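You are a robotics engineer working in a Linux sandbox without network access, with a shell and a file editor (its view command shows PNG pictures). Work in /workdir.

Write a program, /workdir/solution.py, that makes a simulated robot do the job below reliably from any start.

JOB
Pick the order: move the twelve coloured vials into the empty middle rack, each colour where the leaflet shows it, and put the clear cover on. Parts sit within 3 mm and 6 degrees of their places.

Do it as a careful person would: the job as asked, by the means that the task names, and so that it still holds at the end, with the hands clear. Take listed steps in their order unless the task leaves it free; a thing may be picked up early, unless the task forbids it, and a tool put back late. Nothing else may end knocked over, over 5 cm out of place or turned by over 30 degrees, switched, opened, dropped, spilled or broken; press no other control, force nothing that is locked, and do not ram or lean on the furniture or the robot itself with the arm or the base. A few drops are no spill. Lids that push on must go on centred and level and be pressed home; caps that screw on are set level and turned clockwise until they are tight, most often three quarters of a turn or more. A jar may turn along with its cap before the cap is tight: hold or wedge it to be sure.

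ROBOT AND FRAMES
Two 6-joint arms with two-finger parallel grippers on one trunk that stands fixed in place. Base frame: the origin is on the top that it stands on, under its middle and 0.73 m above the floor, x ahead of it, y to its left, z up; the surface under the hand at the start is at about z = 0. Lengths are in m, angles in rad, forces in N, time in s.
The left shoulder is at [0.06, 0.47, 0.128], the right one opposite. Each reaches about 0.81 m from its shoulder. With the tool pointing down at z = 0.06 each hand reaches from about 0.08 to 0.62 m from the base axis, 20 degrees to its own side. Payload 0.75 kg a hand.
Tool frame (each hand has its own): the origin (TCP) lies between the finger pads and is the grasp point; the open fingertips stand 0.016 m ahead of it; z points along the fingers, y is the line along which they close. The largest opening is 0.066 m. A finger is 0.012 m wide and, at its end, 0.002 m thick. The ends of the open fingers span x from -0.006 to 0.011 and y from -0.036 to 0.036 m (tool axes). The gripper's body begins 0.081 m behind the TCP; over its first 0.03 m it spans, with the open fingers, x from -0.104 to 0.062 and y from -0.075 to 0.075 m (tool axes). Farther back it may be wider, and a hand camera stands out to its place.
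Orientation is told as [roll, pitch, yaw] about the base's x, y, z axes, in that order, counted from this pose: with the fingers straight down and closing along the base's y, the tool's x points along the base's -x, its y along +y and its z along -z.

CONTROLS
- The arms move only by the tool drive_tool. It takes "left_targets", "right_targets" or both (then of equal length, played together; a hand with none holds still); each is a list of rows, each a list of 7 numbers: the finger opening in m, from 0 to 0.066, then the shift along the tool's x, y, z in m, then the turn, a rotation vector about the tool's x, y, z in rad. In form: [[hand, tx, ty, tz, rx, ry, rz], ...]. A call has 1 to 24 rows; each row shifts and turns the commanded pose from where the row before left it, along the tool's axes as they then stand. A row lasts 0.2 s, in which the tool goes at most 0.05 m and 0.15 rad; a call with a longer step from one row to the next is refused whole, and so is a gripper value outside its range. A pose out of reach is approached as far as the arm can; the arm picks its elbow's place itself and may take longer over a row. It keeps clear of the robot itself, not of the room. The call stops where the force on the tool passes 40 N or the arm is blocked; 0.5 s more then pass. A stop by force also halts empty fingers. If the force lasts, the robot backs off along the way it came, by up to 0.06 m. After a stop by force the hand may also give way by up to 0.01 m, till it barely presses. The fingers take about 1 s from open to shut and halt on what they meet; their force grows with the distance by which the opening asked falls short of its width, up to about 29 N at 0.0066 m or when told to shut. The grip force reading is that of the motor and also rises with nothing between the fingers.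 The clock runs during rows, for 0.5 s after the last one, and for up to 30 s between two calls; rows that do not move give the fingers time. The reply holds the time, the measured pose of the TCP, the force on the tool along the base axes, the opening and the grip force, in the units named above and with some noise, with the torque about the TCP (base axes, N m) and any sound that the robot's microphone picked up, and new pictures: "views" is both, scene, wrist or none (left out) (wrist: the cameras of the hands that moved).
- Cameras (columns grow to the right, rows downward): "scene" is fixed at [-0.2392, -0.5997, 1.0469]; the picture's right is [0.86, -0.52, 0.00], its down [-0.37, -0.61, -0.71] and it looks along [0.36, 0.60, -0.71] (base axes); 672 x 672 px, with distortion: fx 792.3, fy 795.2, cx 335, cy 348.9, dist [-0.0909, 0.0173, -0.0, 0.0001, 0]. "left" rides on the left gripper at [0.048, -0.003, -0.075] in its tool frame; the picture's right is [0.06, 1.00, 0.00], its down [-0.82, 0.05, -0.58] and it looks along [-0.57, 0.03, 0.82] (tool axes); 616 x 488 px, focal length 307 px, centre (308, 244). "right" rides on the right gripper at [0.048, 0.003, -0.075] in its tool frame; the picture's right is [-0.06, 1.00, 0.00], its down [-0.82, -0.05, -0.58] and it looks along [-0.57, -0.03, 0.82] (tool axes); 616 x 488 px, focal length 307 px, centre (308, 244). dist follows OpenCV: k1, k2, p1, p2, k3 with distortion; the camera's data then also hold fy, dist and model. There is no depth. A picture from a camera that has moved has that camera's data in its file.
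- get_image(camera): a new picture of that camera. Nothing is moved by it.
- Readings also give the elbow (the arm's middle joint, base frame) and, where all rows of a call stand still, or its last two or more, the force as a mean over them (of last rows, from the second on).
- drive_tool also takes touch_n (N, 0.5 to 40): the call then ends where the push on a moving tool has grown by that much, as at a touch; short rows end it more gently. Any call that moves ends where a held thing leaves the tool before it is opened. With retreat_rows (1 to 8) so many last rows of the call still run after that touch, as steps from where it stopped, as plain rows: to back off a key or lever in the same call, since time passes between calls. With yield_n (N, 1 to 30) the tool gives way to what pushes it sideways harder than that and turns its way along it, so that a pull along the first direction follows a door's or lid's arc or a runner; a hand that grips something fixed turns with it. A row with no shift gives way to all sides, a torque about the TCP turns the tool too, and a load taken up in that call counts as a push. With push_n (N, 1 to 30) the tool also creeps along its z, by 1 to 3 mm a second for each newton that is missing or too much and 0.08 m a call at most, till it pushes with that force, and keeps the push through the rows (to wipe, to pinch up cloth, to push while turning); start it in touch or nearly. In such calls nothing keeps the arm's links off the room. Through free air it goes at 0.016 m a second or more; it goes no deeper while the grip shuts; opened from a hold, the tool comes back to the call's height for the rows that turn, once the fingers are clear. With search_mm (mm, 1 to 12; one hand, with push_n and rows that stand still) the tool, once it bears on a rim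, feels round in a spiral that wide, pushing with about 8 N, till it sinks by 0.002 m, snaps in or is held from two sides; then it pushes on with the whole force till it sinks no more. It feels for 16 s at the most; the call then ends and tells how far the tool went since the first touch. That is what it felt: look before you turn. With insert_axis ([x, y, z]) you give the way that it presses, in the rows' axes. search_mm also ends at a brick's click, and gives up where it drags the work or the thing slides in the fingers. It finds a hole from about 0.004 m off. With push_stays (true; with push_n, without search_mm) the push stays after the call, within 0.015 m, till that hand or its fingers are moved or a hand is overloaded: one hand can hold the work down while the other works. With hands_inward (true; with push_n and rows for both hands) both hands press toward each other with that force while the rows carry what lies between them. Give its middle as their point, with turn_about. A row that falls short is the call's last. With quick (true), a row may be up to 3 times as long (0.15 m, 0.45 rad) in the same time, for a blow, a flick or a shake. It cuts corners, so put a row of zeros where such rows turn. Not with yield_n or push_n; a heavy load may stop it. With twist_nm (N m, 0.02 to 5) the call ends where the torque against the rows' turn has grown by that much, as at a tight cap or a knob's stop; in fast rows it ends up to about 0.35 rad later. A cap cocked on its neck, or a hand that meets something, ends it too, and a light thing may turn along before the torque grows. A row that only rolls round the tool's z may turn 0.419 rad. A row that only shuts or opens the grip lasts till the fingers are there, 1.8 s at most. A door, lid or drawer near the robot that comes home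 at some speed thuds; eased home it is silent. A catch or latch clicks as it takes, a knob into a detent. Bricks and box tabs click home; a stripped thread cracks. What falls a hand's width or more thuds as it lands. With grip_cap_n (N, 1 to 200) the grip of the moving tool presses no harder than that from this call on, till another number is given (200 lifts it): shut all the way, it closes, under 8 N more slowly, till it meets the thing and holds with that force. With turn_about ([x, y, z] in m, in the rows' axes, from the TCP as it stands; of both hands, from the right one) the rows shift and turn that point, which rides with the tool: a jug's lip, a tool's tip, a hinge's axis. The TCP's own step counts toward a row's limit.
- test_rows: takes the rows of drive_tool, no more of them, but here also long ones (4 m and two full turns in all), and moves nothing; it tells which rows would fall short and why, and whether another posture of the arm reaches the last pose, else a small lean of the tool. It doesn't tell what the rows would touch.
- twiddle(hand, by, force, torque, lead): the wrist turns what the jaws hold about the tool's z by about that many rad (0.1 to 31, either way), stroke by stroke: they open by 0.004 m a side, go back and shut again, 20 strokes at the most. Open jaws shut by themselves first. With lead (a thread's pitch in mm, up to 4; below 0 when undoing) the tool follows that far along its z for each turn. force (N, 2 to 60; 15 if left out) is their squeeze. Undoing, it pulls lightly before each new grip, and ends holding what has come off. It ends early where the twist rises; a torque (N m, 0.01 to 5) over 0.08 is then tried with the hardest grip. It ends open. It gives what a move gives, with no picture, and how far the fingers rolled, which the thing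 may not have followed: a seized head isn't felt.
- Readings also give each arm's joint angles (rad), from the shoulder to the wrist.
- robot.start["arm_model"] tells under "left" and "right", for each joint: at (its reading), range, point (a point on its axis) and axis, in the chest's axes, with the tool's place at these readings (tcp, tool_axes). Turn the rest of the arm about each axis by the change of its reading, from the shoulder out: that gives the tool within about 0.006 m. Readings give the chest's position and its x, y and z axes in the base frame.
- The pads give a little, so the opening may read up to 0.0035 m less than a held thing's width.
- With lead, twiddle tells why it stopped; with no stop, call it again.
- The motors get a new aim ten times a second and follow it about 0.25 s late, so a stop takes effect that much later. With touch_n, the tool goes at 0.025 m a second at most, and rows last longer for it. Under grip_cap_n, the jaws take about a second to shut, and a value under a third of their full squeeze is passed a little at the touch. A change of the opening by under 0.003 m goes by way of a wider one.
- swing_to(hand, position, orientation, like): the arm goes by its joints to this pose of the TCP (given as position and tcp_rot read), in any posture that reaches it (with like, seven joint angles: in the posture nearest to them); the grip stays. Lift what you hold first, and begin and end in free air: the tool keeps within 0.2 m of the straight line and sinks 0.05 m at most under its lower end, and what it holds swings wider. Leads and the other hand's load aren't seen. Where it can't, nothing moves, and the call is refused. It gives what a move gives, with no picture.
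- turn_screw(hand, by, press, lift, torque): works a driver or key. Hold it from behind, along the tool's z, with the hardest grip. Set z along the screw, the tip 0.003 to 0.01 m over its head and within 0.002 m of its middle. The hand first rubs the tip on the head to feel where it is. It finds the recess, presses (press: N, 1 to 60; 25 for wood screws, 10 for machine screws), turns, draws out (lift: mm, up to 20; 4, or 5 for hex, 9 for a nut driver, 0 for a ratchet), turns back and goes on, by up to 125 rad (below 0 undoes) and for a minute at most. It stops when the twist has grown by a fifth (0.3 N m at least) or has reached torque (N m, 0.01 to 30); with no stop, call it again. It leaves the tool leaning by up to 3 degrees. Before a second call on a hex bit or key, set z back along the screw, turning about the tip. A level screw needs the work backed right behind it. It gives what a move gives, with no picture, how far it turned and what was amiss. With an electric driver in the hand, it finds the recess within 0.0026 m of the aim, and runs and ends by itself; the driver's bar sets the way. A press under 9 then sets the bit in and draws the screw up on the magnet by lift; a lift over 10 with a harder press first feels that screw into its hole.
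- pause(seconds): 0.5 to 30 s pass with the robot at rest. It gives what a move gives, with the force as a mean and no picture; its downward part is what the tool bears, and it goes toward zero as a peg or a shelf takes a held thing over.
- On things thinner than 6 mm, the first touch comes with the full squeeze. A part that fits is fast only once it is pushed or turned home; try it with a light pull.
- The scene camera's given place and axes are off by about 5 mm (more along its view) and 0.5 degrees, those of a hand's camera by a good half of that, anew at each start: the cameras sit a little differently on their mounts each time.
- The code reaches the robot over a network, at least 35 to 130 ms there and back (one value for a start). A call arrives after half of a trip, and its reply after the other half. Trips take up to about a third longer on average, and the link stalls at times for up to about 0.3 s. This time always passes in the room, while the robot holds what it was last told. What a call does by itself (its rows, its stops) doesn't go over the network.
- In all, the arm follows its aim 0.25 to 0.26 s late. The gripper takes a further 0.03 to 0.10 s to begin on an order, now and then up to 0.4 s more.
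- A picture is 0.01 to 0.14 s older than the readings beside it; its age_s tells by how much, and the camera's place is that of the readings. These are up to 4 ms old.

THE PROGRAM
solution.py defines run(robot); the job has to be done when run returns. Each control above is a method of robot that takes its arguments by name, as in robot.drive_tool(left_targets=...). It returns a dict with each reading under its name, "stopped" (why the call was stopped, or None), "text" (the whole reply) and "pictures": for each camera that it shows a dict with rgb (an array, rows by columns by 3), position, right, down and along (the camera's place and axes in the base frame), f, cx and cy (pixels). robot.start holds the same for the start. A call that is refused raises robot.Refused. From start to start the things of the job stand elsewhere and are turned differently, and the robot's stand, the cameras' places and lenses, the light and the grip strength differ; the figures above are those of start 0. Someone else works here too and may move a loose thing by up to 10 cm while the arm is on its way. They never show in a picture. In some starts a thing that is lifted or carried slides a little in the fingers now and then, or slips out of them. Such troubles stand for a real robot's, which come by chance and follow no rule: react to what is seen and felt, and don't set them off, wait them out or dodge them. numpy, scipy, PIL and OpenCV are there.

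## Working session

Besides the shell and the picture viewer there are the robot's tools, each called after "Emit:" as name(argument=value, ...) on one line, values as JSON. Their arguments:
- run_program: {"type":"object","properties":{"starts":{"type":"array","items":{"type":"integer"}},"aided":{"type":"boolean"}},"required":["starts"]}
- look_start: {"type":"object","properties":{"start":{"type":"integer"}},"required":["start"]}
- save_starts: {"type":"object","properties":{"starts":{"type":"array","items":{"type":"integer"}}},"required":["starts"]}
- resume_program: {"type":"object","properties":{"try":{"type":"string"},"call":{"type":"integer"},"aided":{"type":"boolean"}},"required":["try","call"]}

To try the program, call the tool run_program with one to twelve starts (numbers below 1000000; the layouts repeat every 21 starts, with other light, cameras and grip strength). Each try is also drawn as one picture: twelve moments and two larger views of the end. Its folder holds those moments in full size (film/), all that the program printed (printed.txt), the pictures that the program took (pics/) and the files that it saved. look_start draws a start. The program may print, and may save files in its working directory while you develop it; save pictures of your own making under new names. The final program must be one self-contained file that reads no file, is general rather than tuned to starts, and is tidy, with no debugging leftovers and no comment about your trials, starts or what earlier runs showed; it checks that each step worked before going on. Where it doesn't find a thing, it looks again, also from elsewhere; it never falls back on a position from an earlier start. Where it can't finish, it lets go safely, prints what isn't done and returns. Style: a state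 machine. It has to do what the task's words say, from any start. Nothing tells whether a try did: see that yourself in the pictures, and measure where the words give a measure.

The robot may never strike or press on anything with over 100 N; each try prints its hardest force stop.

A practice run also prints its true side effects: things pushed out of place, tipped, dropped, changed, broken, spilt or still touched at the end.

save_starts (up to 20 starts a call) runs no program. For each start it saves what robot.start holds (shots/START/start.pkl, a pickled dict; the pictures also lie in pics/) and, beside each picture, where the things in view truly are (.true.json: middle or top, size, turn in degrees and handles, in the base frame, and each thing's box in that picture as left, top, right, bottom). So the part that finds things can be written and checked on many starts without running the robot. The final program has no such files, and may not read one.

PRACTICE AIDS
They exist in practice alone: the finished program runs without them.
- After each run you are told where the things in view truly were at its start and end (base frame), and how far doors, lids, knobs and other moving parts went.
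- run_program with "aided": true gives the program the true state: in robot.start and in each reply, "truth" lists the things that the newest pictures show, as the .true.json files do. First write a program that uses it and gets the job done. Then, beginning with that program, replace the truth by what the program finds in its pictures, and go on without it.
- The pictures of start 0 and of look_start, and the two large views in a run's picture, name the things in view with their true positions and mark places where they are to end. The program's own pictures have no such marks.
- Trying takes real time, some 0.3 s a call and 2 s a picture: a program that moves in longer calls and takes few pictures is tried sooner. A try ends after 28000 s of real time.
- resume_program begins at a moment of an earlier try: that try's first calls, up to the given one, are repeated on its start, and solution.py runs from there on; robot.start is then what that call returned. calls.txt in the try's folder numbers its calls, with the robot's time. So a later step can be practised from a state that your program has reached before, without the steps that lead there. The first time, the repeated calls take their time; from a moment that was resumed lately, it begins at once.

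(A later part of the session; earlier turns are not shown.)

```bash
cd /workdir && ls && wc -l src/*.py exp/*.py dev.py && cat src/a_head.py src/b_view.py src/c_arm.py
```

```text
build.py
dev.py
exp
pics
runs
shots
solution.py
src
start0
tmp
tools.py
    74 src/a_head.py
   248 src/b_view.py
   250 src/c_arm.py
    36 src/d_board.py
   131 src/e_room.py
   309 src/f_vials.py
   100 src/g_leaflet.py
    95 src/h_cover.py
   148 src/i_plan.py
   338 src/j_job.py
    34 exp/base.py
    79 exp/dbg.py
    36 exp/e1.py
    39 exp/e2.py
    28 exp/e3.py
    45 exp/e4.py
    66 exp/e5.py
    43 exp/e6.py
    47 exp/h.py
    22 exp/kin.py
     1 exp/stop.py
    47 dev.py
  2216 total
import itertools
from dataclasses import dataclass
from enum import Enum, auto

import cv2
import numpy as np
from scipy.optimize import linear_sum_assignment
from scipy.spatial.transform import Rotation

# ----------------------------------------------------------------------------------------------
# Sizes (m). The world frame is the picking board's: origin on the table under the middle rack,
# x towards the leaflet, z up.
# ----------------------------------------------------------------------------------------------
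UP = np.array([0.0, 0.0, 1.0])
BOARD_HALF, BOARD_TOP = np.array([0.135, 0.310]), 0.008
MAT_HALF = np.array([0.130, 0.305])
LABEL_CENTRE, LABEL_HALF = np.array([-0.0658, 0.0]), np.array([0.0066, 0.0352])
RACKS = np.array([[0.0, 0.0], [0.06, 0.20], [-0.06, 0.20], [0.06, -0.20]])  # the middle one first
RACK_HALF, RACK_LEDGE = np.array([0.0427, 0.0637]), 0.025
DECK_HALF, RACK_TOP = np.array([0.0387, 0.0598]), 0.033
CLIPS = (((0.0465, 0.0515), (0.0035, 0.0095)), ((0.0305, 0.0675), (0.0095, 0.0035)))  # centre, half size
WELL_GRID = np.array([[x, y] for x in (0.027, 0.0, -0.027) for y in (0.045, 0.015, -0.015, -0.045)])
WELLS = (RACKS[:, None] + WELL_GRID).reshape(-1, 2)  # 0..11: the middle rack, A1 to C4
WELL_HALF, WELL_CHAMFER, WELL_FLOOR = 0.0063, 0.0015, 0.011
VIAL_LENGTH, CAP_LENGTH, CAP_RADIUS, TUBE_RADIUS = 0.048, 0.014, 0.0065, 0.0061


def unit(v):
    return v / (np.linalg.norm(v, axis=-1, keepdims=True) + 1e-12)


def turn(rotvec):
    return Rotation.from_rotvec(rotvec).as_matrix()


def rotvec(matrix):
    return Rotation.from_matrix(matrix).as_rotvec()


def rot_z(angle):
    return turn(np.multiply.outer(angle, UP))


def rot_y(angle):
    return turn(np.multiply.outer(angle, [0.0, 1.0, 0.0]))


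@dataclass
class Pose:
    """A rigid placement: position p and axes R (as columns)."""
    p: np.ndarray
    R: np.ndarray

    def __matmul__(self, other):
        return Pose(self.p + self.R @ other.p, self.R @ other.R)

    def inverse(self):
        return Pose(-self.R.T @ self.p, self.R.T)

    def apply(self, points):
        return np.asarray(points) @ self.R.T + self.p

    def local(self, points):
        return (np.asarray(points) - self.p) @ self.R

    def shifted(self, shift):
        return Pose(self.p + shift, self.R)

    def nudged(self, step):
        """Shifted by step[:3] and turned on the spot by step[3:], both in the outer axes."""
        return Pose(self.p + step[:3], turn(step[3:]) @ self.R)

    def step_to(self, other):
        return np.r_[other.p - self.p, rotvec(other.R @ self.R.T)]


# ----------------------------------------------------------------------------------------------
# Pictures and edges
# ----------------------------------------------------------------------------------------------
def sample(image, uv):
    """The image's values at pixel positions of any shape (..., 2)."""
    flat = np.ascontiguousarray(uv, np.float32).reshape(-1, 2)
    count = len(flat)
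    flat = np.concatenate([flat, np.zeros((1024 - count % 1024, 2), np.float32)])
    values = cv2.remap(image, flat.reshape(-1, 1024, 2), None, cv2.INTER_LINEAR,
                       borderMode=cv2.BORDER_REPLICATE)
    return values.reshape(-1, *image.shape[2:])[:count].reshape(uv.shape[:-1] + image.shape[2:])


class View:
    """A picture, its lens and the camera's pose."""

    def __init__(self, picture):
        self.rgb = np.asarray(picture["rgb"], np.uint8)
        self.focal = np.array([picture["f"], picture.get("fy", picture["f"])], float)
        self.centre = np.array([picture["cx"], picture["cy"]]) - 0.5
        self.radial = np.asarray(picture.get("dist", (0.0, 0.0)), float)[:2]
        axes = np.stack([picture["right"], picture["down"], picture["along"]], axis=1)
        self.pose = Pose(np.array(picture["position"], float), turn(rotvec(axes)))
        self.free = np.ones(self.rgb.shape[:2], np.uint8)  # 0 where the hand hides the scene
        self.located, self.shades = False, None

    def project(self, points, pose=None):
        x = (pose or self.pose).local(points)
        flat = x[..., :2] / np.maximum(x[..., 2:], 1e-3)
        r2 = np.minimum((flat ** 2).sum(-1, keepdims=True), 2.0)
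        return flat * (1 + self.radial[0] * r2 + self.radial[1] * r2 ** 2) * self.focal + self.centre

    def ray(self, uv):
        flat = (np.asarray(uv, float) - self.centre) / self.focal
        r2 = (flat ** 2).sum(-1, keepdims=True)
        flat = flat / (1 + self.radial[0] * r2 + self.radial[1] * r2 ** 2)
        return unit(np.concatenate([flat, np.ones_like(r2)], -1)) @ self.pose.R.T

    def on_level(self, uv, height):
        ray = self.ray(uv)
        return self.pose.p + ray * (height - self.pose.p[2]) / np.minimum(ray[..., 2:], -1e-3)

    def shows(self, uv, margin=3):
        rows, columns = self.free.shape
        inside = (uv >= margin).all(-1) & (uv[..., 0] < columns - margin) & (uv[..., 1] < rows - margin)
        at = np.clip(uv, 0, (columns - 1, rows - 1)).astype(int)
        return inside & (self.free[at[..., 1], at[..., 0]] > 0)

    def faces(self, point):
        """Whether it shows the point from near by and from above."""
        sight = point - self.pose.p
        return self.shows(self.project(point)) and np.linalg.norm(sight) < 0.4 and unit(sight)[2] < -0.5

    def hide(self, points, margin):
        """Marks what lies behind a convex body as hidden."""
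        hull = cv2.convexHull(np.clip(self.project(points), -3000, 3000).astype(np.int32))
        cv2.fillConvexPoly(self.free, hull, 0)
        cv2.polylines(self.free, [hull], True, 0, 2 * margin + 1)

    def pixel_jacobian(self, points):
        """How the points' pixels move as the camera is nudged: (n, 2, 6)."""
        base = self.project(points)
        return np.stack([self.project(points, self.pose.nudged(1e-6 * e)) - base for e in np.eye(6)], -1) / 1e-6


def log_colour(rgb):
    return np.log(np.asarray(rgb, np.float32) + 14.0)


def blueness(rgb):
    log = log_colour(rgb)
    return log[..., 2] - np.maximum(log[..., 1], log[..., 0])


def greenness(rgb):
    return log_colour(rgb) @ np.float32([-0.5, 1.0, -0.5])


def edge_profiles(image, a, b, normal, reach, along=5):
    """Values across each pixel segment a-b, from -reach to reach along its normal."""
    middle = a[:, None] + np.linspace(0.1, 0.9, along)[:, None] * (b - a)[:, None]
    grid = middle[:, None] + np.arange(-reach, reach + 1)[:, None, None] * normal[:, None, None]
    return sample(image, grid).mean(2)


def peak_offsets(strength, sharp):
    """Per row, the best peak of strength: its sub-pixel offset from the middle (by sharp) and height."""
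    rows = np.arange(len(strength))
    at = strength[:, 2:-2].argmax(1) + 2
    height = strength[rows, at]
    at += sharp[rows[:, None], at[:, None] + [-1, 0, 1]].argmax(1) - 1
    left, top, right = (sharp[rows, at + k] for k in (-1, 0, 1))
    fine = np.clip(0.5 * (left - right) / np.minimum(left - 2 * top + right, -1e-6), -0.7, 0.7)
    return at + fine - (strength.shape[1] - 1) / 2, height


def outward_normals(a, b, outside):
    direction = unit(b - a)
    normal = np.stack([-direction[:, 1], direction[:, 0]], 1)
    return normal * np.sign(((outside - a) * normal).sum(1, keepdims=True))


def robust_step(jacobian, offsets, weights, information, pull, scale):
    """Least squares jacobian @ step = offsets that ignores outliers, drawn towards pull by a prior."""
    step = np.zeros(jacobian.shape[1])
    for width in (3 * scale, 2 * scale, scale, scale):
        w = weights / (1 + ((offsets - jacobian @ step) / width) ** 2) ** 2
        gained = jacobian.T * w @ jacobian
        step = np.linalg.solve(gained + information, jacobian.T @ (w * offsets) + information @ pull)
    return step, gained


# ----------------------------------------------------------------------------------------------
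# Where a camera is, from the edges of the racks and the board
# ----------------------------------------------------------------------------------------------
OUTLINE, WELL_RIM, MAT_EDGE, LABEL_EDGE = ALL_EDGES = range(4)
SIDES = ((0, 1), (0, -1), (1, 1), (1, -1))  # axis and sign of a rectangle's sides


def board_edges(eye):
    """Short pieces of the edges seen from eye: both ends, a point outside, and the kind."""
    pieces = []

    def add(centre, axis, sign, out, height, half, count, kind):
        piece = np.zeros((count, 10))
        cuts = np.linspace(-half, half, count + 1) + centre[1 - axis]
        piece[:, [axis, 3 + axis, 6 + axis]] = centre[axis] + sign * np.array([out, out, out + 0.003])
        piece[:, [1 - axis, 4 - axis, 7 - axis]] = np.stack([cuts[:-1], cuts[1:], cuts[:-1]], 1)
        piece[:, [2, 5, 8, 9]] = height, height, height, kind
        pieces.append(piece)

    for axis, sign in SIDES:
        def bearing(centre, out, height):
            return (out - sign * (eye[axis] - centre[axis])) / (eye[2] - height)

        for centre in RACKS:
            out, height, half = max(
                (DECK_HALF[axis], RACK_TOP - 0.0003, DECK_HALF[1 - axis] - 0.003),
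                (RACK_HALF[axis], RACK_LEDGE, DECK_HALF[1 - axis] - 0.003),
                (RACK_HALF[axis], BOARD_TOP, RACK_HALF[1 - axis] - 0.024),
                key=lambda edge: bearing(centre, edge[0], edge[1]))
            add(centre, axis, sign, out, height, half, round(half / 0.005), OUTLINE)
        for centre in WELLS:
            out, height = min((WELL_HALF, RACK_TOP - WELL_CHAMFER), (WELL_HALF + WELL_CHAMFER, RACK_TOP),
                              key=lambda edge: bearing(centre, *edge))
            add(centre, axis, sign, out, height, 0.0055, 1, WELL_RIM)
        add((0, 0), axis, sign, MAT_HALF[axis], BOARD_TOP + 0.0003, MAT_HALF[1 - axis] - 0.008,
            round(MAT_HALF[1 - axis] / 0.01), MAT_EDGE)
        add(LABEL_CENTRE, axis, sign, LABEL_HALF[axis], BOARD_TOP, LABEL_HALF[1 - axis] - 0.001,
            round(LABEL_HALF[1 - axis] / 0.006), LABEL_EDGE)
    pieces = np.concatenate(pieces)
    return pieces[:, 0:3], pieces[:, 3:6], pieces[:, 6:9], pieces[:, 9].astype(int)


def edge_strengths(colours, kind):
    """How much each step along the colour profiles looks like an edge of its kind, and its sharp form."""
    def fall(values, gap):
        padded = np.pad(values, ((0, 0), (gap, gap)), "edge")
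        return padded[:, :-2 * gap] - padded[:, 2 * gap:]

    blue, green, light = blueness(colours), greenness(colours), log_colour(colours[..., 2])
    inside, outside = np.roll(blue, 2, axis=1), np.roll(blue, -2, axis=1)
    warm = log_colour(colours[..., 0]) - light
    plain_blue = colours[..., 2] - colours[..., 1]
    strengths = (fall(blue, 1) / 0.3 * np.clip((inside - 0.15) / 0.2, 0, 1) * np.clip((0.6 - outside) / 0.2, 0, 1),
                 -fall(light, 1) / 0.4 * np.clip((outside - 0.2) / 0.2, 0, 1) * np.clip((inside - 0.25) / 0.2, 0, 1),
                 fall(green, 1) / 0.1 * np.clip((np.roll(green, 2, axis=1) - 0.03) / 0.05, 0, 1),
                 fall(warm, 1) / 0.3 * np.clip((np.roll(warm, 2, axis=1) - 0.15) / 0.2, 0, 1))
    sharps = (fall(plain_blue, 1), -fall(colours[..., 2], 1), fall(colours @ [-0.5, 1.0, -0.5], 1),
              fall(colours[..., 0] - colours[..., 2], 1))
    return np.choose(kind[:, None], strengths), np.choose(kind[:, None], sharps)


def behind_vials(eye, points, vials):
    """Whether the points are hidden from eye by the upright vials at (x, y, top)."""
    hidden = np.zeros(len(points), bool)
    for x, y, top in vials:
        far = (eye[:2] - points[:, :2]) * np.clip((top - points[:, 2:]) / (eye[2] - points[:, 2:]), 0, 1)
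        to = np.array([x, y]) - points[:, :2]
        share = np.clip((to * far).sum(1) / ((far ** 2).sum(1) + 1e-12), 0, 1)
        hidden |= np.linalg.norm(to - share[:, None] * far, axis=1) < CAP_RADIUS + 0.001
    return hidden


def measure_edges(view, image, reach, vials, kinds):
    a3, b3, outside, kind = board_edges(view.pose.p)
    a, b, middle = view.project(a3), view.project(b3), (a3 + b3) / 2
    normal = outward_normals(a, b, view.project(outside))
    use = np.isin(kind, kinds) & (view.pose.local(middle)[:, 2] > 0.03) & (np.linalg.norm(b - a, axis=1) > 4)
    use &= unit(view.pose.p - middle)[:, 2] > 0.35
    for end, side in itertools.product((a, b), (-3, 3)):
        use &= view.shows(end + side * normal, 1)
    use[use] = ~behind_vials(view.pose.p, middle[use], vials)
    colours = edge_profiles(image, a[use], b[use], normal[use], reach + 2)
    strength, sharp = edge_strengths(colours, kind[use])
    jacobian = np.einsum("ni,nij->nj", normal[use], view.pixel_jacobian(middle[use]))
    return strength, sharp, jacobian, kind[use], middle[use]


def locate_camera(view, spread, vials=()):
    """Corrects view.pose, given as off by the covariance spread. Returns the information gained or None."""
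    guess, image = view.pose, view.rgb.astype(np.float32)
    information = np.linalg.inv(spread)
    strength, _, jacobian, _, _ = measure_edges(view, image, 2, vials, ALL_EDGES)
    if len(jacobian) < 10:
        return None
    reach = int(np.clip(3 * np.percentile(np.sqrt(((jacobian @ spread) * jacobian).sum(1)), 80), 6, 70))
    kinds = (OUTLINE, MAT_EDGE, LABEL_EDGE) if reach > 14 else ALL_EDGES
    strength, _, jacobian, _, _ = measure_edges(view, image, reach, vials, kinds)
    view.pose = view.pose.nudged(best_nudge(np.clip(strength, 0, 1), jacobian, spread))
    for reach, scale in ((8, 3.0), (5, 1.5), (3, 0.9), (3, 0.7)):
        strength, sharp, jacobian, kind, middle = measure_edges(view, image, reach, vials, ALL_EDGES)
        near = 1 - 0.5 * np.linspace(-1, 1, strength.shape[1]) ** 2
        offsets, height = peak_offsets(np.minimum(strength, 1 + 0.1 * strength) * near, sharp)
        weights = np.clip(2 * height - 0.5, 0, 1) * np.where(kind == MAT_EDGE, 0.5, 1.5)
        step, gained = robust_step(jacobian, offsets, weights, information, view.pose.step_to(guess), scale)
        view.pose = view.pose.nudged(step)
    agree = (weights > 0.2) & (np.abs(offsets - jacobian @ step) < 1.0)
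    view.debug = (middle, kind, offsets - jacobian @ step, weights, agree)
    view.located = bool(agree.sum() >= 10 and agree.mean() > 0.3)
    if not view.located:
        view.pose = guess
    return gained if view.located else None


def best_nudge(strength, jacobian, spread):
    """The step, likely under spread, that puts most edges on strong places: a random search that narrows."""
    if len(strength) == 0:
        return np.zeros(len(spread))
    rng, root = np.random.default_rng(0), np.linalg.cholesky(spread)
    moves, rows = jacobian @ root, np.arange(len(strength))
    half = strength.shape[1] // 2
    pool, blur = np.zeros((1, len(spread))), max(half / 9, 1.2)
    scatter = np.eye(len(spread))
    while blur > 1:
        wide = cv2.GaussianBlur(cv2.dilate(strength.astype(np.float32), np.ones((1, int(blur) * 2 + 1))), (0, 1), blur / 2)
        wide[:, [0, -1]] = 0.1
        tries = np.repeat(pool, 3000 // len(pool), axis=0)
        tries = np.concatenate([pool, tries + rng.standard_normal(tries.shape) @ scatter.T])
        at = np.clip(np.rint(tries @ moves.T).astype(int) + half, 0, 2 * half)
        score = wide[rows, at].sum(1) - 0.3 * (tries ** 2).sum(1)
        pool = tries[np.argsort(-score)[:30]]
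        scatter = np.linalg.cholesky(np.linalg.inv(
            moves.T @ moves / (len(moves) * (0.4 * blur) ** 2) + 4 * np.eye(len(spread))))
        blur *= 0.7
    return root @ pool[0]


# ----------------------------------------------------------------------------------------------
# An arm: its kinematics, their calibration from the pictures, and its moves
# ----------------------------------------------------------------------------------------------
TOOL_DOWN = np.diag([-1.0, 1.0, -1.0])
UPPER_ARM, FOREARM, HAND, ELBOW_SET = 0.30594, 0.3, 0.1997, 0.1974
JOINT_LOW = np.array([-2.9, -1.0, 0.30, -2.2, 0.30, -2.85])
JOINT_HIGH = np.array([2.9, 1.36, 2.65, 2.2, 2.12, 2.85])
JOINT_SLACK = np.array([0.0025, 0.0095, 0.004, 0.0025, 0.003, 0.003])  # half the dead band that friction makes
FINGERTIP = np.array([0.0033, 0.0, 0.016])  # the middle between the fingertips, in the tool frame
WIDE_OPEN = 0.066
# Doubt about: the board's place (6), joint zeros (6), joint sag (5), the tool on the wrist (6).
CALIBRATION_DOUBT = np.r_[0.016, 0.016, 0.001, 0.002, 0.002, 0.02, 0.025, 0.015, 0.025, 0.06, 0.03, 0.05,
                          [0.01] * 5, [0.001] * 3, [0.005] * 3]
LOCAL_DOUBT = np.r_[[0.0006] * 3, [0.003] * 3]


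class Trouble(Exception):
    """A step did not work; the state machine decides how to go on."""


def finger_section(depth, opening, side):
    """The four corners of a finger's cross-section at some depth behind its tip (tool frame)."""
    inner, outer = opening / 2 + 0.103 * depth, opening / 2 + 0.002 + 0.428 * depth
    return np.array([[x, side * y, FINGERTIP[2] - depth]
                     for x in (0.0082 + 0.203 * depth, -0.0016 - 0.367 * depth) for y in (inner, outer)])


def forward(q):
    """Position and axes of the tool, and the elbow, relative to the shoulder; q is (..., 6)."""
    upper = rot_z(q[..., 0]) @ rot_y(q[..., 1])
    fore = upper @ rot_y(q[..., 2])
    axes = fore @ rot_z(q[..., 3]) @ rot_y(q[..., 4]) @ rot_z(q[..., 5])
    elbow = upper[..., 2] * UPPER_ARM
    return elbow + fore[..., 2] * FOREARM + axes[..., 2] * HAND, axes, elbow


def backward(position, axes):
    """Joint angles for a tool pose relative to the shoulder; a stretched elbow where it is out of reach."""
    wrist = position - axes[..., 2] * HAND
    waist = np.arctan2(wrist[..., 1], wrist[..., 0])
    elbow = np.arccos(np.clip(((wrist ** 2).sum(-1) - UPPER_ARM ** 2 - FOREARM ** 2) / (2 * UPPER_ARM * FOREARM), -1, 1))
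    shoulder = (np.arctan2(np.hypot(wrist[..., 0], wrist[..., 1]), wrist[..., 2])
                - np.arctan2(FOREARM * np.sin(elbow), UPPER_ARM + FOREARM * np.cos(elbow)))
    m = np.swapaxes(rot_z(waist) @ rot_y(shoulder + elbow), -1, -2) @ axes
    return np.stack([waist, shoulder, elbow, np.arctan2(m[..., 1, 2], m[..., 0, 2]),
                     np.arccos(np.clip(m[..., 2, 2], -1, 1)), np.arctan2(m[..., 2, 1], -m[..., 2, 0])], -1)


def joint_margin(q):
    return np.minimum(q - JOINT_LOW, JOINT_HIGH - q).min(-1)


def joint_errors(calibration, q):
    """How far the joints truly are from their readings: a zero each, and sag under gravity."""
    slope = q[..., 1] + q[..., 2]
    sag = calibration[12:17]
    errors = np.zeros(q.shape) + calibration[6:12]
    errors[..., 1] += sag[0] * np.sin(q[..., 1]) + sag[1] * np.sin(slope)
    errors[..., 2] += sag[2] * np.sin(slope)
    errors[..., 3] += sag[3] * np.sin(slope) * np.sin(q[..., 3]) * np.sin(q[..., 4])
    errors[..., 4] += sag[4] * (np.cos(slope) * np.sin(q[..., 4]) + np.sin(slope) * np.cos(q[..., 3]) * np.cos(q[..., 4]))
    return errors


class Arm:
    def __init__(self, robot, side):
        self.robot, self.side = robot, side
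        self.shoulder = np.array(robot.start["chest position"]) + robot.start["arm_model"][side]["point"][1]
        self.start_from(None)
        self.read(robot.start)
        self.command, self.slack, self.opening = self.q.copy(), np.zeros(6), WIDE_OPEN
        self.mount = self.reading.inverse() @ View(robot.start["pictures"][side]).pose

    def start_from(self, base):
        """Starts the calibration anew, with the robot's base at this pose in the world."""
        self.base = base
        self.calibration, self.doubt = np.zeros(len(CALIBRATION_DOUBT)), np.diag(CALIBRATION_DOUBT ** 2)
        self.local = np.zeros(6)  # what the calibration missed at the last picture

    def read(self, reply):
        self.reply = reply
        axes = Rotation.from_euler("xyz", reply[f"{self.side}_tcp_rot"]).as_matrix() @ TOOL_DOWN
        self.reading = Pose(np.array(reply[f"{self.side}_position"], float), axes)
        self.q = backward(self.reading.p - self.shoulder, axes)
        self.width = reply[f"{self.side}_opening"]

    # -- where the tool truly is --------------------------------------------------------------
    def frames(self, calibration=None):
        """The shoulder in the world, and the tool on the wrist."""
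        x = self.calibration if calibration is None else calibration
        return (Pose(x[:3], turn(x[3:6])) @ self.base @ Pose(self.shoulder, np.eye(3)),
                Pose(x[17:20], turn(x[20:23])))

    def modelled(self, q, calibration=None):
        x = self.calibration if calibration is None else calibration
        shoulder, on_wrist = self.frames(x)
        return shoulder @ Pose(*forward(q + joint_errors(x, q))[:2]) @ on_wrist

    @property
    def tool(self):
        return self.modelled(self.q).nudged(self.local)

    def joints_for(self, position, axes):
        """The readings at which the tool truly has these poses (one or many)."""
        shoulder, on_wrist = self.frames()
        axes = turn(-self.local[3:]) @ axes @ on_wrist.R.T
        true = backward(shoulder.local(position - self.local[:3] - axes @ on_wrist.p), shoulder.R.T @ axes)
        return true - joint_errors(self.calibration, true - joint_errors(self.calibration, true))

    def links(self, q):
        """Tool positions, tool axes and elbows in the world for many readings."""
        shoulder, _ = self.frames()
        position, axes, elbow = forward(q + joint_errors(self.calibration, q))
        return shoulder.apply(position), shoulder.R @ axes, shoulder.apply(elbow)

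    # -- seeing -------------------------------------------------------------------------------
    def picture(self):
        """The hand camera's view (from the last reply if that holds one) with the fingers masked."""
        picture = self.reply["pictures"].get(self.side) if self.reply.get("pictures") else None
        view = View(picture or self.robot.get_image(camera=self.side)["pictures"][self.side])
        self.reply = {}
        view.pose = self.mount
        for side in (-1, 1):
            view.hide(np.concatenate([finger_section(d, self.width, side) for d in (0, 0.058)]), 3)
            view.hide([[x, side * (self.width / 2 + y), z] for y in (0.006, 0.037)
                       for x, z in ((0.024, -0.042), (0.027, -0.05), (0.024, -0.06), (-0.03, -0.066))], 3)
        view.pose, view.arm, view.q = self.tool @ self.mount, self, self.q
        return view

    def locate(self, view, vials):
        """Corrects the view by the board's edges, and the calibration by the view."""
        tool = self.modelled(view.q)
        jacobian = np.stack([tool.step_to(self.modelled(view.q, self.calibration + 1e-6 * e)) / 1e-6
                             for e in np.eye(len(self.calibration))], 1)
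        spread = jacobian @ self.doubt @ jacobian.T + np.diag(LOCAL_DOUBT ** 2)
        lever = np.eye(6)
        lever[:3, 3:] = np.cross(np.eye(3), tool.R @ self.mount.p).T
        view.pose = tool @ self.mount
        gained = locate_camera(view, lever @ spread @ lever.T, vials)
        self.local = np.zeros(6)
        if gained is None:
            return False
        true = view.pose @ self.mount.inverse()
        left = np.linalg.inv(np.linalg.inv(spread) + lever.T @ gained @ lever / 2)
        gain = self.doubt @ jacobian.T @ np.linalg.inv(spread)
        view.innovation = tool.step_to(true)
        self.calibration = self.calibration + gain @ tool.step_to(true)
        self.doubt = self.doubt - gain @ (spread - left) @ gain.T + np.diag((0.004 * CALIBRATION_DOUBT) ** 2)
        self.local = self.modelled(view.q).step_to(true)
        return True

    def calibrate_mount(self, views):
        """Finds how the camera sits on the hand from the open fingers' edges in some of its pictures."""
        light = np.sort([view.rgb.max(2) for view in views], axis=0)[-2].astype(np.float32)
        view, given = views[0], self.mount
        kept, pieces = view.pose, []
        for side in (-1, 1):
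            tip, middle, root = (finger_section(d, self.width, side) for d in (0, 0.03, 0.045))
            for a, b, out, count in ((tip[0], tip[2], (0, -side, 0), 2), (tip[2], root[2], (0, -side, 0), 10),
                                     (tip[1], middle[1], (1, side, 0), 10)):
                cuts = a + np.linspace(0.12, 0.9, count + 1)[:, None] * (b - a)
                pieces.append(np.stack([cuts[:-1], cuts[1:], cuts[:-1] + 0.002 * np.array(out)], 1))
        pieces = np.concatenate(pieces)
        spread = np.diag(np.r_[[0.003] * 3, [0.004] * 3] ** 2)
        view.pose = given
        for reach, scale in ((50, None), (8, 2.0), (4, 0.8), (4, 0.5)):
            a, b, outside = (view.project(pieces[:, k]) for k in range(3))
            normal = outward_normals(a, b, outside)
            values = edge_profiles(light, a, b, normal, reach)
            before, after = values[:, :-2], values[:, 2:]
            strength = np.log((after + 10) / (before + 10)) * (np.roll(before, 2, axis=1) < 90)
            jacobian = np.einsum("ni,nij->nj", normal, view.pixel_jacobian(pieces[:, :2].mean(1)))
            if scale is None:
                step = best_nudge(np.clip(strength, 0, 1), jacobian, spread)
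            else:
                offsets, height = peak_offsets(strength, after - before)
                step, _ = robust_step(jacobian, offsets, 4.0 * (height > 0.4), np.linalg.inv(spread),
                                      view.pose.step_to(given), scale)
            view.pose = view.pose.nudged(step)
        fitted, view.pose = view.pose, kept
        if ((height > 0.4) & (np.abs(offsets) < 1)).mean() < 0.5:
            return False
        self.mount = fitted
        return True

    # -- moving -------------------------------------------------------------------------------
    def follow(self, path, look=False, take_up=True):
        """Drives through the joint readings in path, taking up the joints' slack on the way."""
        rows, start, at, slack = [], self.q, self.q, self.slack
        before = first = self.command
        pose = Pose(*forward(before)[:2])
        for k, q in enumerate(path):
            ahead = path[min(k + 2, len(path) - 1)] - at
            share = take_up * np.clip(np.abs(ahead) / (0.5 * JOINT_SLACK), 0, 1) ** 2
            slack, at = slack + share * (np.sign(ahead) * JOINT_SLACK - slack), q
            aim = first + q - start + slack - self.slack
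            whole = pose.step_to(Pose(*forward(aim)[:2]))
            parts = int(max(np.linalg.norm(whole[:3]) / 0.045, np.linalg.norm(whole[3:]) / 0.14)) + 1
            for part in range(1, parts + 1):
                after = Pose(*forward(before + (aim - before) * part / parts)[:2])
                step, pose = pose.inverse() @ after, after
                rows.append([float(v) for v in (self.opening, *step.p, *rotvec(step.R))])
            before = aim
        rows += [[float(self.opening)] + [0.0] * 6] * look
        for k in range(0, len(rows), 24):
            views = "wrist" if look and k + 24 >= len(rows) else "none"
            reply = self.robot.drive_tool(**{f"{self.side}_targets": rows[k:k + 24]}, views=views)
            self.read(reply)
            if reply["stopped"] or "out of reach" in reply["text"]:
                self.command, self.slack = self.q.copy(), np.zeros(6)
                raise Trouble(f"the {self.side} arm stopped: {reply['stopped'] or 'out of reach'}")
        short = np.abs(self.q - start).max() < 0.1
        self.command = before
        self.slack = np.clip(slack + short * (path[-1] - self.q), -JOINT_SLACK, JOINT_SLACK)

    def move(self, target, pace=0.012, look=False, take_up=True):
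        """Goes to target in a straight line."""
        start = self.tool
        step = start.step_to(target)
        count = int(max(np.linalg.norm(step[:3]) / pace, np.linalg.norm(step[3:]) / 0.08)) + 1
        shares = np.arange(1, count + 1)[:, None] / count
        path = self.joints_for(start.p + shares * step[:3], turn(shares * step[3:]) @ start.R)
        if joint_margin(path).min() < min(-0.07, joint_margin(self.q)):
            raise Trouble("the arm cannot reach along that line")
        self.follow(path, look, take_up)

    def creep(self, target, point=FINGERTIP, stride=0.003, give=0.004):
        """Goes down or up to target in short steps that each steer a point of the tool back onto its line.
        If the tool falls behind by give, it eases off and stops. Returns how far it stayed short."""
        def rest():
            return target.apply(point)[2] - self.tool.apply(point)[2]

        way, behind = np.sign(rest()), 0.0
        for count in range(60):
            before = rest()
            if way * before < 0.0007:
                return 0.0
            step = way * min(abs(before), stride)
            self.move(target.shifted((step - before) * UP), take_up=count == 0 and way > 0)
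            behind = max(0.0, behind + way * (step - before + rest()))
            if behind > give:
                break
        self.move(self.tool.shifted(-way * behind * UP), take_up=False)
        return abs(rest())

    def grip(self, opening, look=False):
        self.opening = opening
        self.follow(self.q[None], look)
```

```bash
cd /workdir && cat src/d_board.py src/e_room.py
```

```text
# ----------------------------------------------------------------------------------------------
# Finding the board
# ----------------------------------------------------------------------------------------------
def grid(xs, ys, height):
    x, y = np.meshgrid(xs, ys, indexing="ij")
    return np.stack([x, y, np.full_like(x, height)], -1)


def within(points, centres, half):
    """Whether the points lie over any of the rectangles with these centres."""
    return (np.abs(points[..., None, :2] - np.reshape(centres, (-1, 2))) < half).all(-1).any(-1)


def find_board(views):
    """The robot's base in the board's frame, from views in the base frame; None if no board shows."""
    cell, best = 0.004, (0.0, None)
    shape = grid(np.arange(-40, 41) * cell, np.arange(-85, 86) * cell, 0.0)
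    racks, mat = within(shape, RACKS, RACK_HALF), within(shape, (0, 0), MAT_HALF)
    layers = ((RACK_TOP - 0.005, racks - 0.5 * ~racks, lambda rgb: blueness(rgb) > 0.4),
              (BOARD_TOP, 0.5 * (mat & ~racks) - 1.0 * ~mat, lambda rgb: greenness(rgb) > 0.06))
    masks = [[test(cv2.blur(view.rgb, (3, 3))).astype(np.float32) for view in views] for _, _, test in layers]
    xs, ys = np.arange(0.0, 0.7, cell), np.arange(-0.7, 0.7, cell)
    for yaw in np.radians(np.arange(-24, 25, 1.5)):
        score = 0
        for (height, wanted, _), layer in zip(layers, masks):
            points = grid(xs, ys, height) @ rot_z(yaw).T
            pixels = [view.project(points) for view in views]
            seen = np.max([sample(mask, uv) * view.shows(uv) for view, mask, uv in zip(views, layer, pixels)], axis=0)
            score = score + cv2.matchTemplate(seen, wanted.astype(np.float32), cv2.TM_CCORR)
        i, j = np.unravel_index(score.argmax(), score.shape)
        if score[i, j] > best[0]:
            best = (score[i, j], Pose(rot_z(yaw) @ [xs[i + 40], ys[j + 85], 0.0], rot_z(yaw)))
    find_board.score = best[0] / racks.sum()
    return best[1].inverse() if best[0] > 0.7 * racks.sum() else None


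# ----------------------------------------------------------------------------------------------
# Room for the hands
# ----------------------------------------------------------------------------------------------
TRAVEL_HEIGHT = 0.074  # the lowest point of a hand and its load on the way


@dataclass
class Solid:
    """A box, or a cylinder about its z axis, to keep away from."""
    pose: Pose
    half: tuple
    is_round: bool = False
    margin: float = 0.002

    @property
    def top(self):
        return self.pose.p[2] + np.abs(self.pose.R[2]) @ self.half

    def distance(self, points):
        local = np.abs(self.pose.local(points))
        if self.is_round:
            local = np.stack([np.hypot(local[..., 0], local[..., 1]), local[..., 2]], -1)
        out = local - self.half[-local.shape[-1]:]
        return np.linalg.norm(np.maximum(out, 0), axis=-1) + np.minimum(out.max(-1), 0)


def upright(centre, half, top, **options):
    """A solid on the table that reaches up to top."""
    return Solid(Pose(np.r_[centre[:2], top - 0.5], np.eye(3)), (*half, 0.5), **options)


def fixtures(base):
    """The table, the board with its racks, the camera post and the arms' bases."""
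    solids = [upright((0, 0), (2.0, 2.0), 0.0, margin=-0.001), upright((0, 0), BOARD_HALF, BOARD_TOP, margin=-0.001),
              upright(base.p, (0.055, 0.055), 0.12, is_round=True, margin=0.01),
              upright(base.apply([-0.03, 0, 0]), (0.06, 0.06), 0.8, is_round=True, margin=0.01)]
    for centre in RACKS:
        solids += [upright(centre, RACK_HALF + 0.007, 0.015, margin=0.0), upright(centre, RACK_HALF, RACK_TOP)]
    return solids + [upright(base.apply([0.06, y, 0]), (0.1, 0.1), 0.09, is_round=True) for y in (-0.47, 0.47)]


def hand_spheres(opening):
    """Spheres (x, y, z, radius) that outline a hand, in the tool frame."""
    spheres = []
    for side in (-1, 1):
        for depth in (0, 0.005, 0.011, 0.018, 0.026, 0.035, 0.046, 0.058):
            corners = finger_section(depth, opening, side)
            for share in np.linspace(0, 1, 3 + int(depth / 0.02)):
                spheres += [[*point, 0.05 * depth] for point in corners[:2] + share * (corners[2:] - corners[:2])]
        spheres += [[x, side * (opening / 2 + y), z, 0.01] for x in (-0.02, 0, 0.02) for y in (0.015, 0.031)
                    for z in (-0.05, -0.068)]
    spheres += [[x, y, -0.091, 0.014] for x in (-0.03, 0.01, 0.052) for y in np.linspace(-0.065, 0.065, 9)]
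    spheres += [[x, y, -0.104, 0.014] for x in (-0.094, -0.07, -0.05) for y in (-0.017, 0, 0.017)]
    spheres += [[0.05, 0, -0.08, 0.014], [-0.08, 0, -0.13, 0.035], [0, 0, -0.14, 0.05], [0, 0, -HAND, 0.045]]
    return np.array(spheres)


def place_spheres(spheres, positions, axes):
    return positions[:, None] + spheres[:, :3] @ np.swapaxes(axes, 1, 2)


def clearance(solids, spheres, positions, axes, enough=0.02):
    """For many tool poses, how much room the spheres have beyond the solids' margins."""
    points, room = place_spheres(spheres, positions, axes), np.full(len(positions), enough)
    for solid in solids:
        near = solid.distance(positions) < 0.3
        which = np.nonzero(near[:, None] & (points[..., 2] - spheres[:, 3] < solid.top + enough))
        np.minimum.at(room, which[0], solid.distance(points[which]) - spheres[which[1], 3] - solid.margin)
    return room


def tool_axes(yaw, tilt):
    """The fingers point down, tilted towards the heading yaw; they close across that heading."""
    return rot_z(yaw) @ rot_y(-np.asarray(tilt)) @ TOOL_DOWN


def raised(pose, spheres):
    """The pose, lifted if need be until the spheres are at travel height."""
    return pose.shifted(max(TRAVEL_HEIGHT - (pose.apply(spheres[:, :3])[:, 2] - spheres[:, 3]).min(), 0) * UP)


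def rate_poses(arm, solids, spheres, positions, axes, lift=TRAVEL_HEIGHT):
    """How good tool poses are to come down to, by room and by the joints' ease; -inf where they won't do."""
    rating = np.full(len(positions), -np.inf)
    q = arm.joints_for(positions, axes)
    able = np.flatnonzero(joint_margin(q) > 0)
    if len(able) == 0:
        return rating
    positions, axes, q = positions[able], axes[able], q[able]
    ease = np.minimum(joint_margin(q), joint_margin(arm.joints_for(positions + lift * UP, axes)))
    room = clearance(solids, spheres, positions, axes)
    value = -3 * np.exp(-room / 0.003) - np.exp(-ease / 0.15) - 0.08 * np.abs(q[:, 5]) - 0.15 * np.abs(q[:, 3])
    rating[able] = np.where((room > 0) & (ease > 0), value, -np.inf)
    return rating


def rise_clear(arm, spheres, look=False):
    above = raised(arm.tool, spheres)
    if above.p[2] > arm.tool.p[2] + 0.003:
        arm.move(above, 0.012, look)


def travel(arm, target, solids, spheres, look=False):
    """Goes up to travel height and across, to target or to a pose above it."""
    rise_clear(arm, spheres)
    end = raised(target, spheres)
    goal = arm.joints_for(end.p, end.R)
    shares = np.linspace(0, 1, int(np.abs(goal - arm.q).max() / 0.07) + 3)[1:, None]
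    best = (-np.inf, None)
    for arch in (0, 0.05, 0.1, 0.17, 0.25, 0.35, 0.5):
        path = arm.q + shares * (goal - arm.q)
        path[:, 1] -= arch * np.sin(np.pi * shares[:, 0]) ** 0.7
        room = clearance(solids, spheres, *arm.links(path)[:2])
        best = max(best, (room.min(), path), key=lambda entry: entry[0] + 0.0005 * (entry[1] is not path))
        if room.min() > min(0.009, room[-1] - 0.002):
            break
    if best[0] < -0.002:
        raise Trouble("there is no free way")
    arm.follow(best[1], look)


def viewpoint(arm, point, distance, solids, spheres, heading=0.0):
    """A pose from which the hand's camera sees point, facing that heading if it can; None if there is none."""
    yaws, tilts = (a.ravel() for a in np.meshgrid(np.radians(np.arange(-180, 180, 15)), np.radians(np.arange(-20, 51, 10))))
    axes = tool_axes(yaws, tilts)
    positions = point - axes @ (arm.mount.p + distance * unit(np.array([-0.25, 0.0, 1.0])))
    rating = rate_poses(arm, solids, spheres, positions, axes, 0.0) + np.cos(yaws - heading) - 2 * np.abs(tilts + 0.1)
    best = rating.argmax()
    return Pose(positions[best], axes[best]) if np.isfinite(rating[best]) else None
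```

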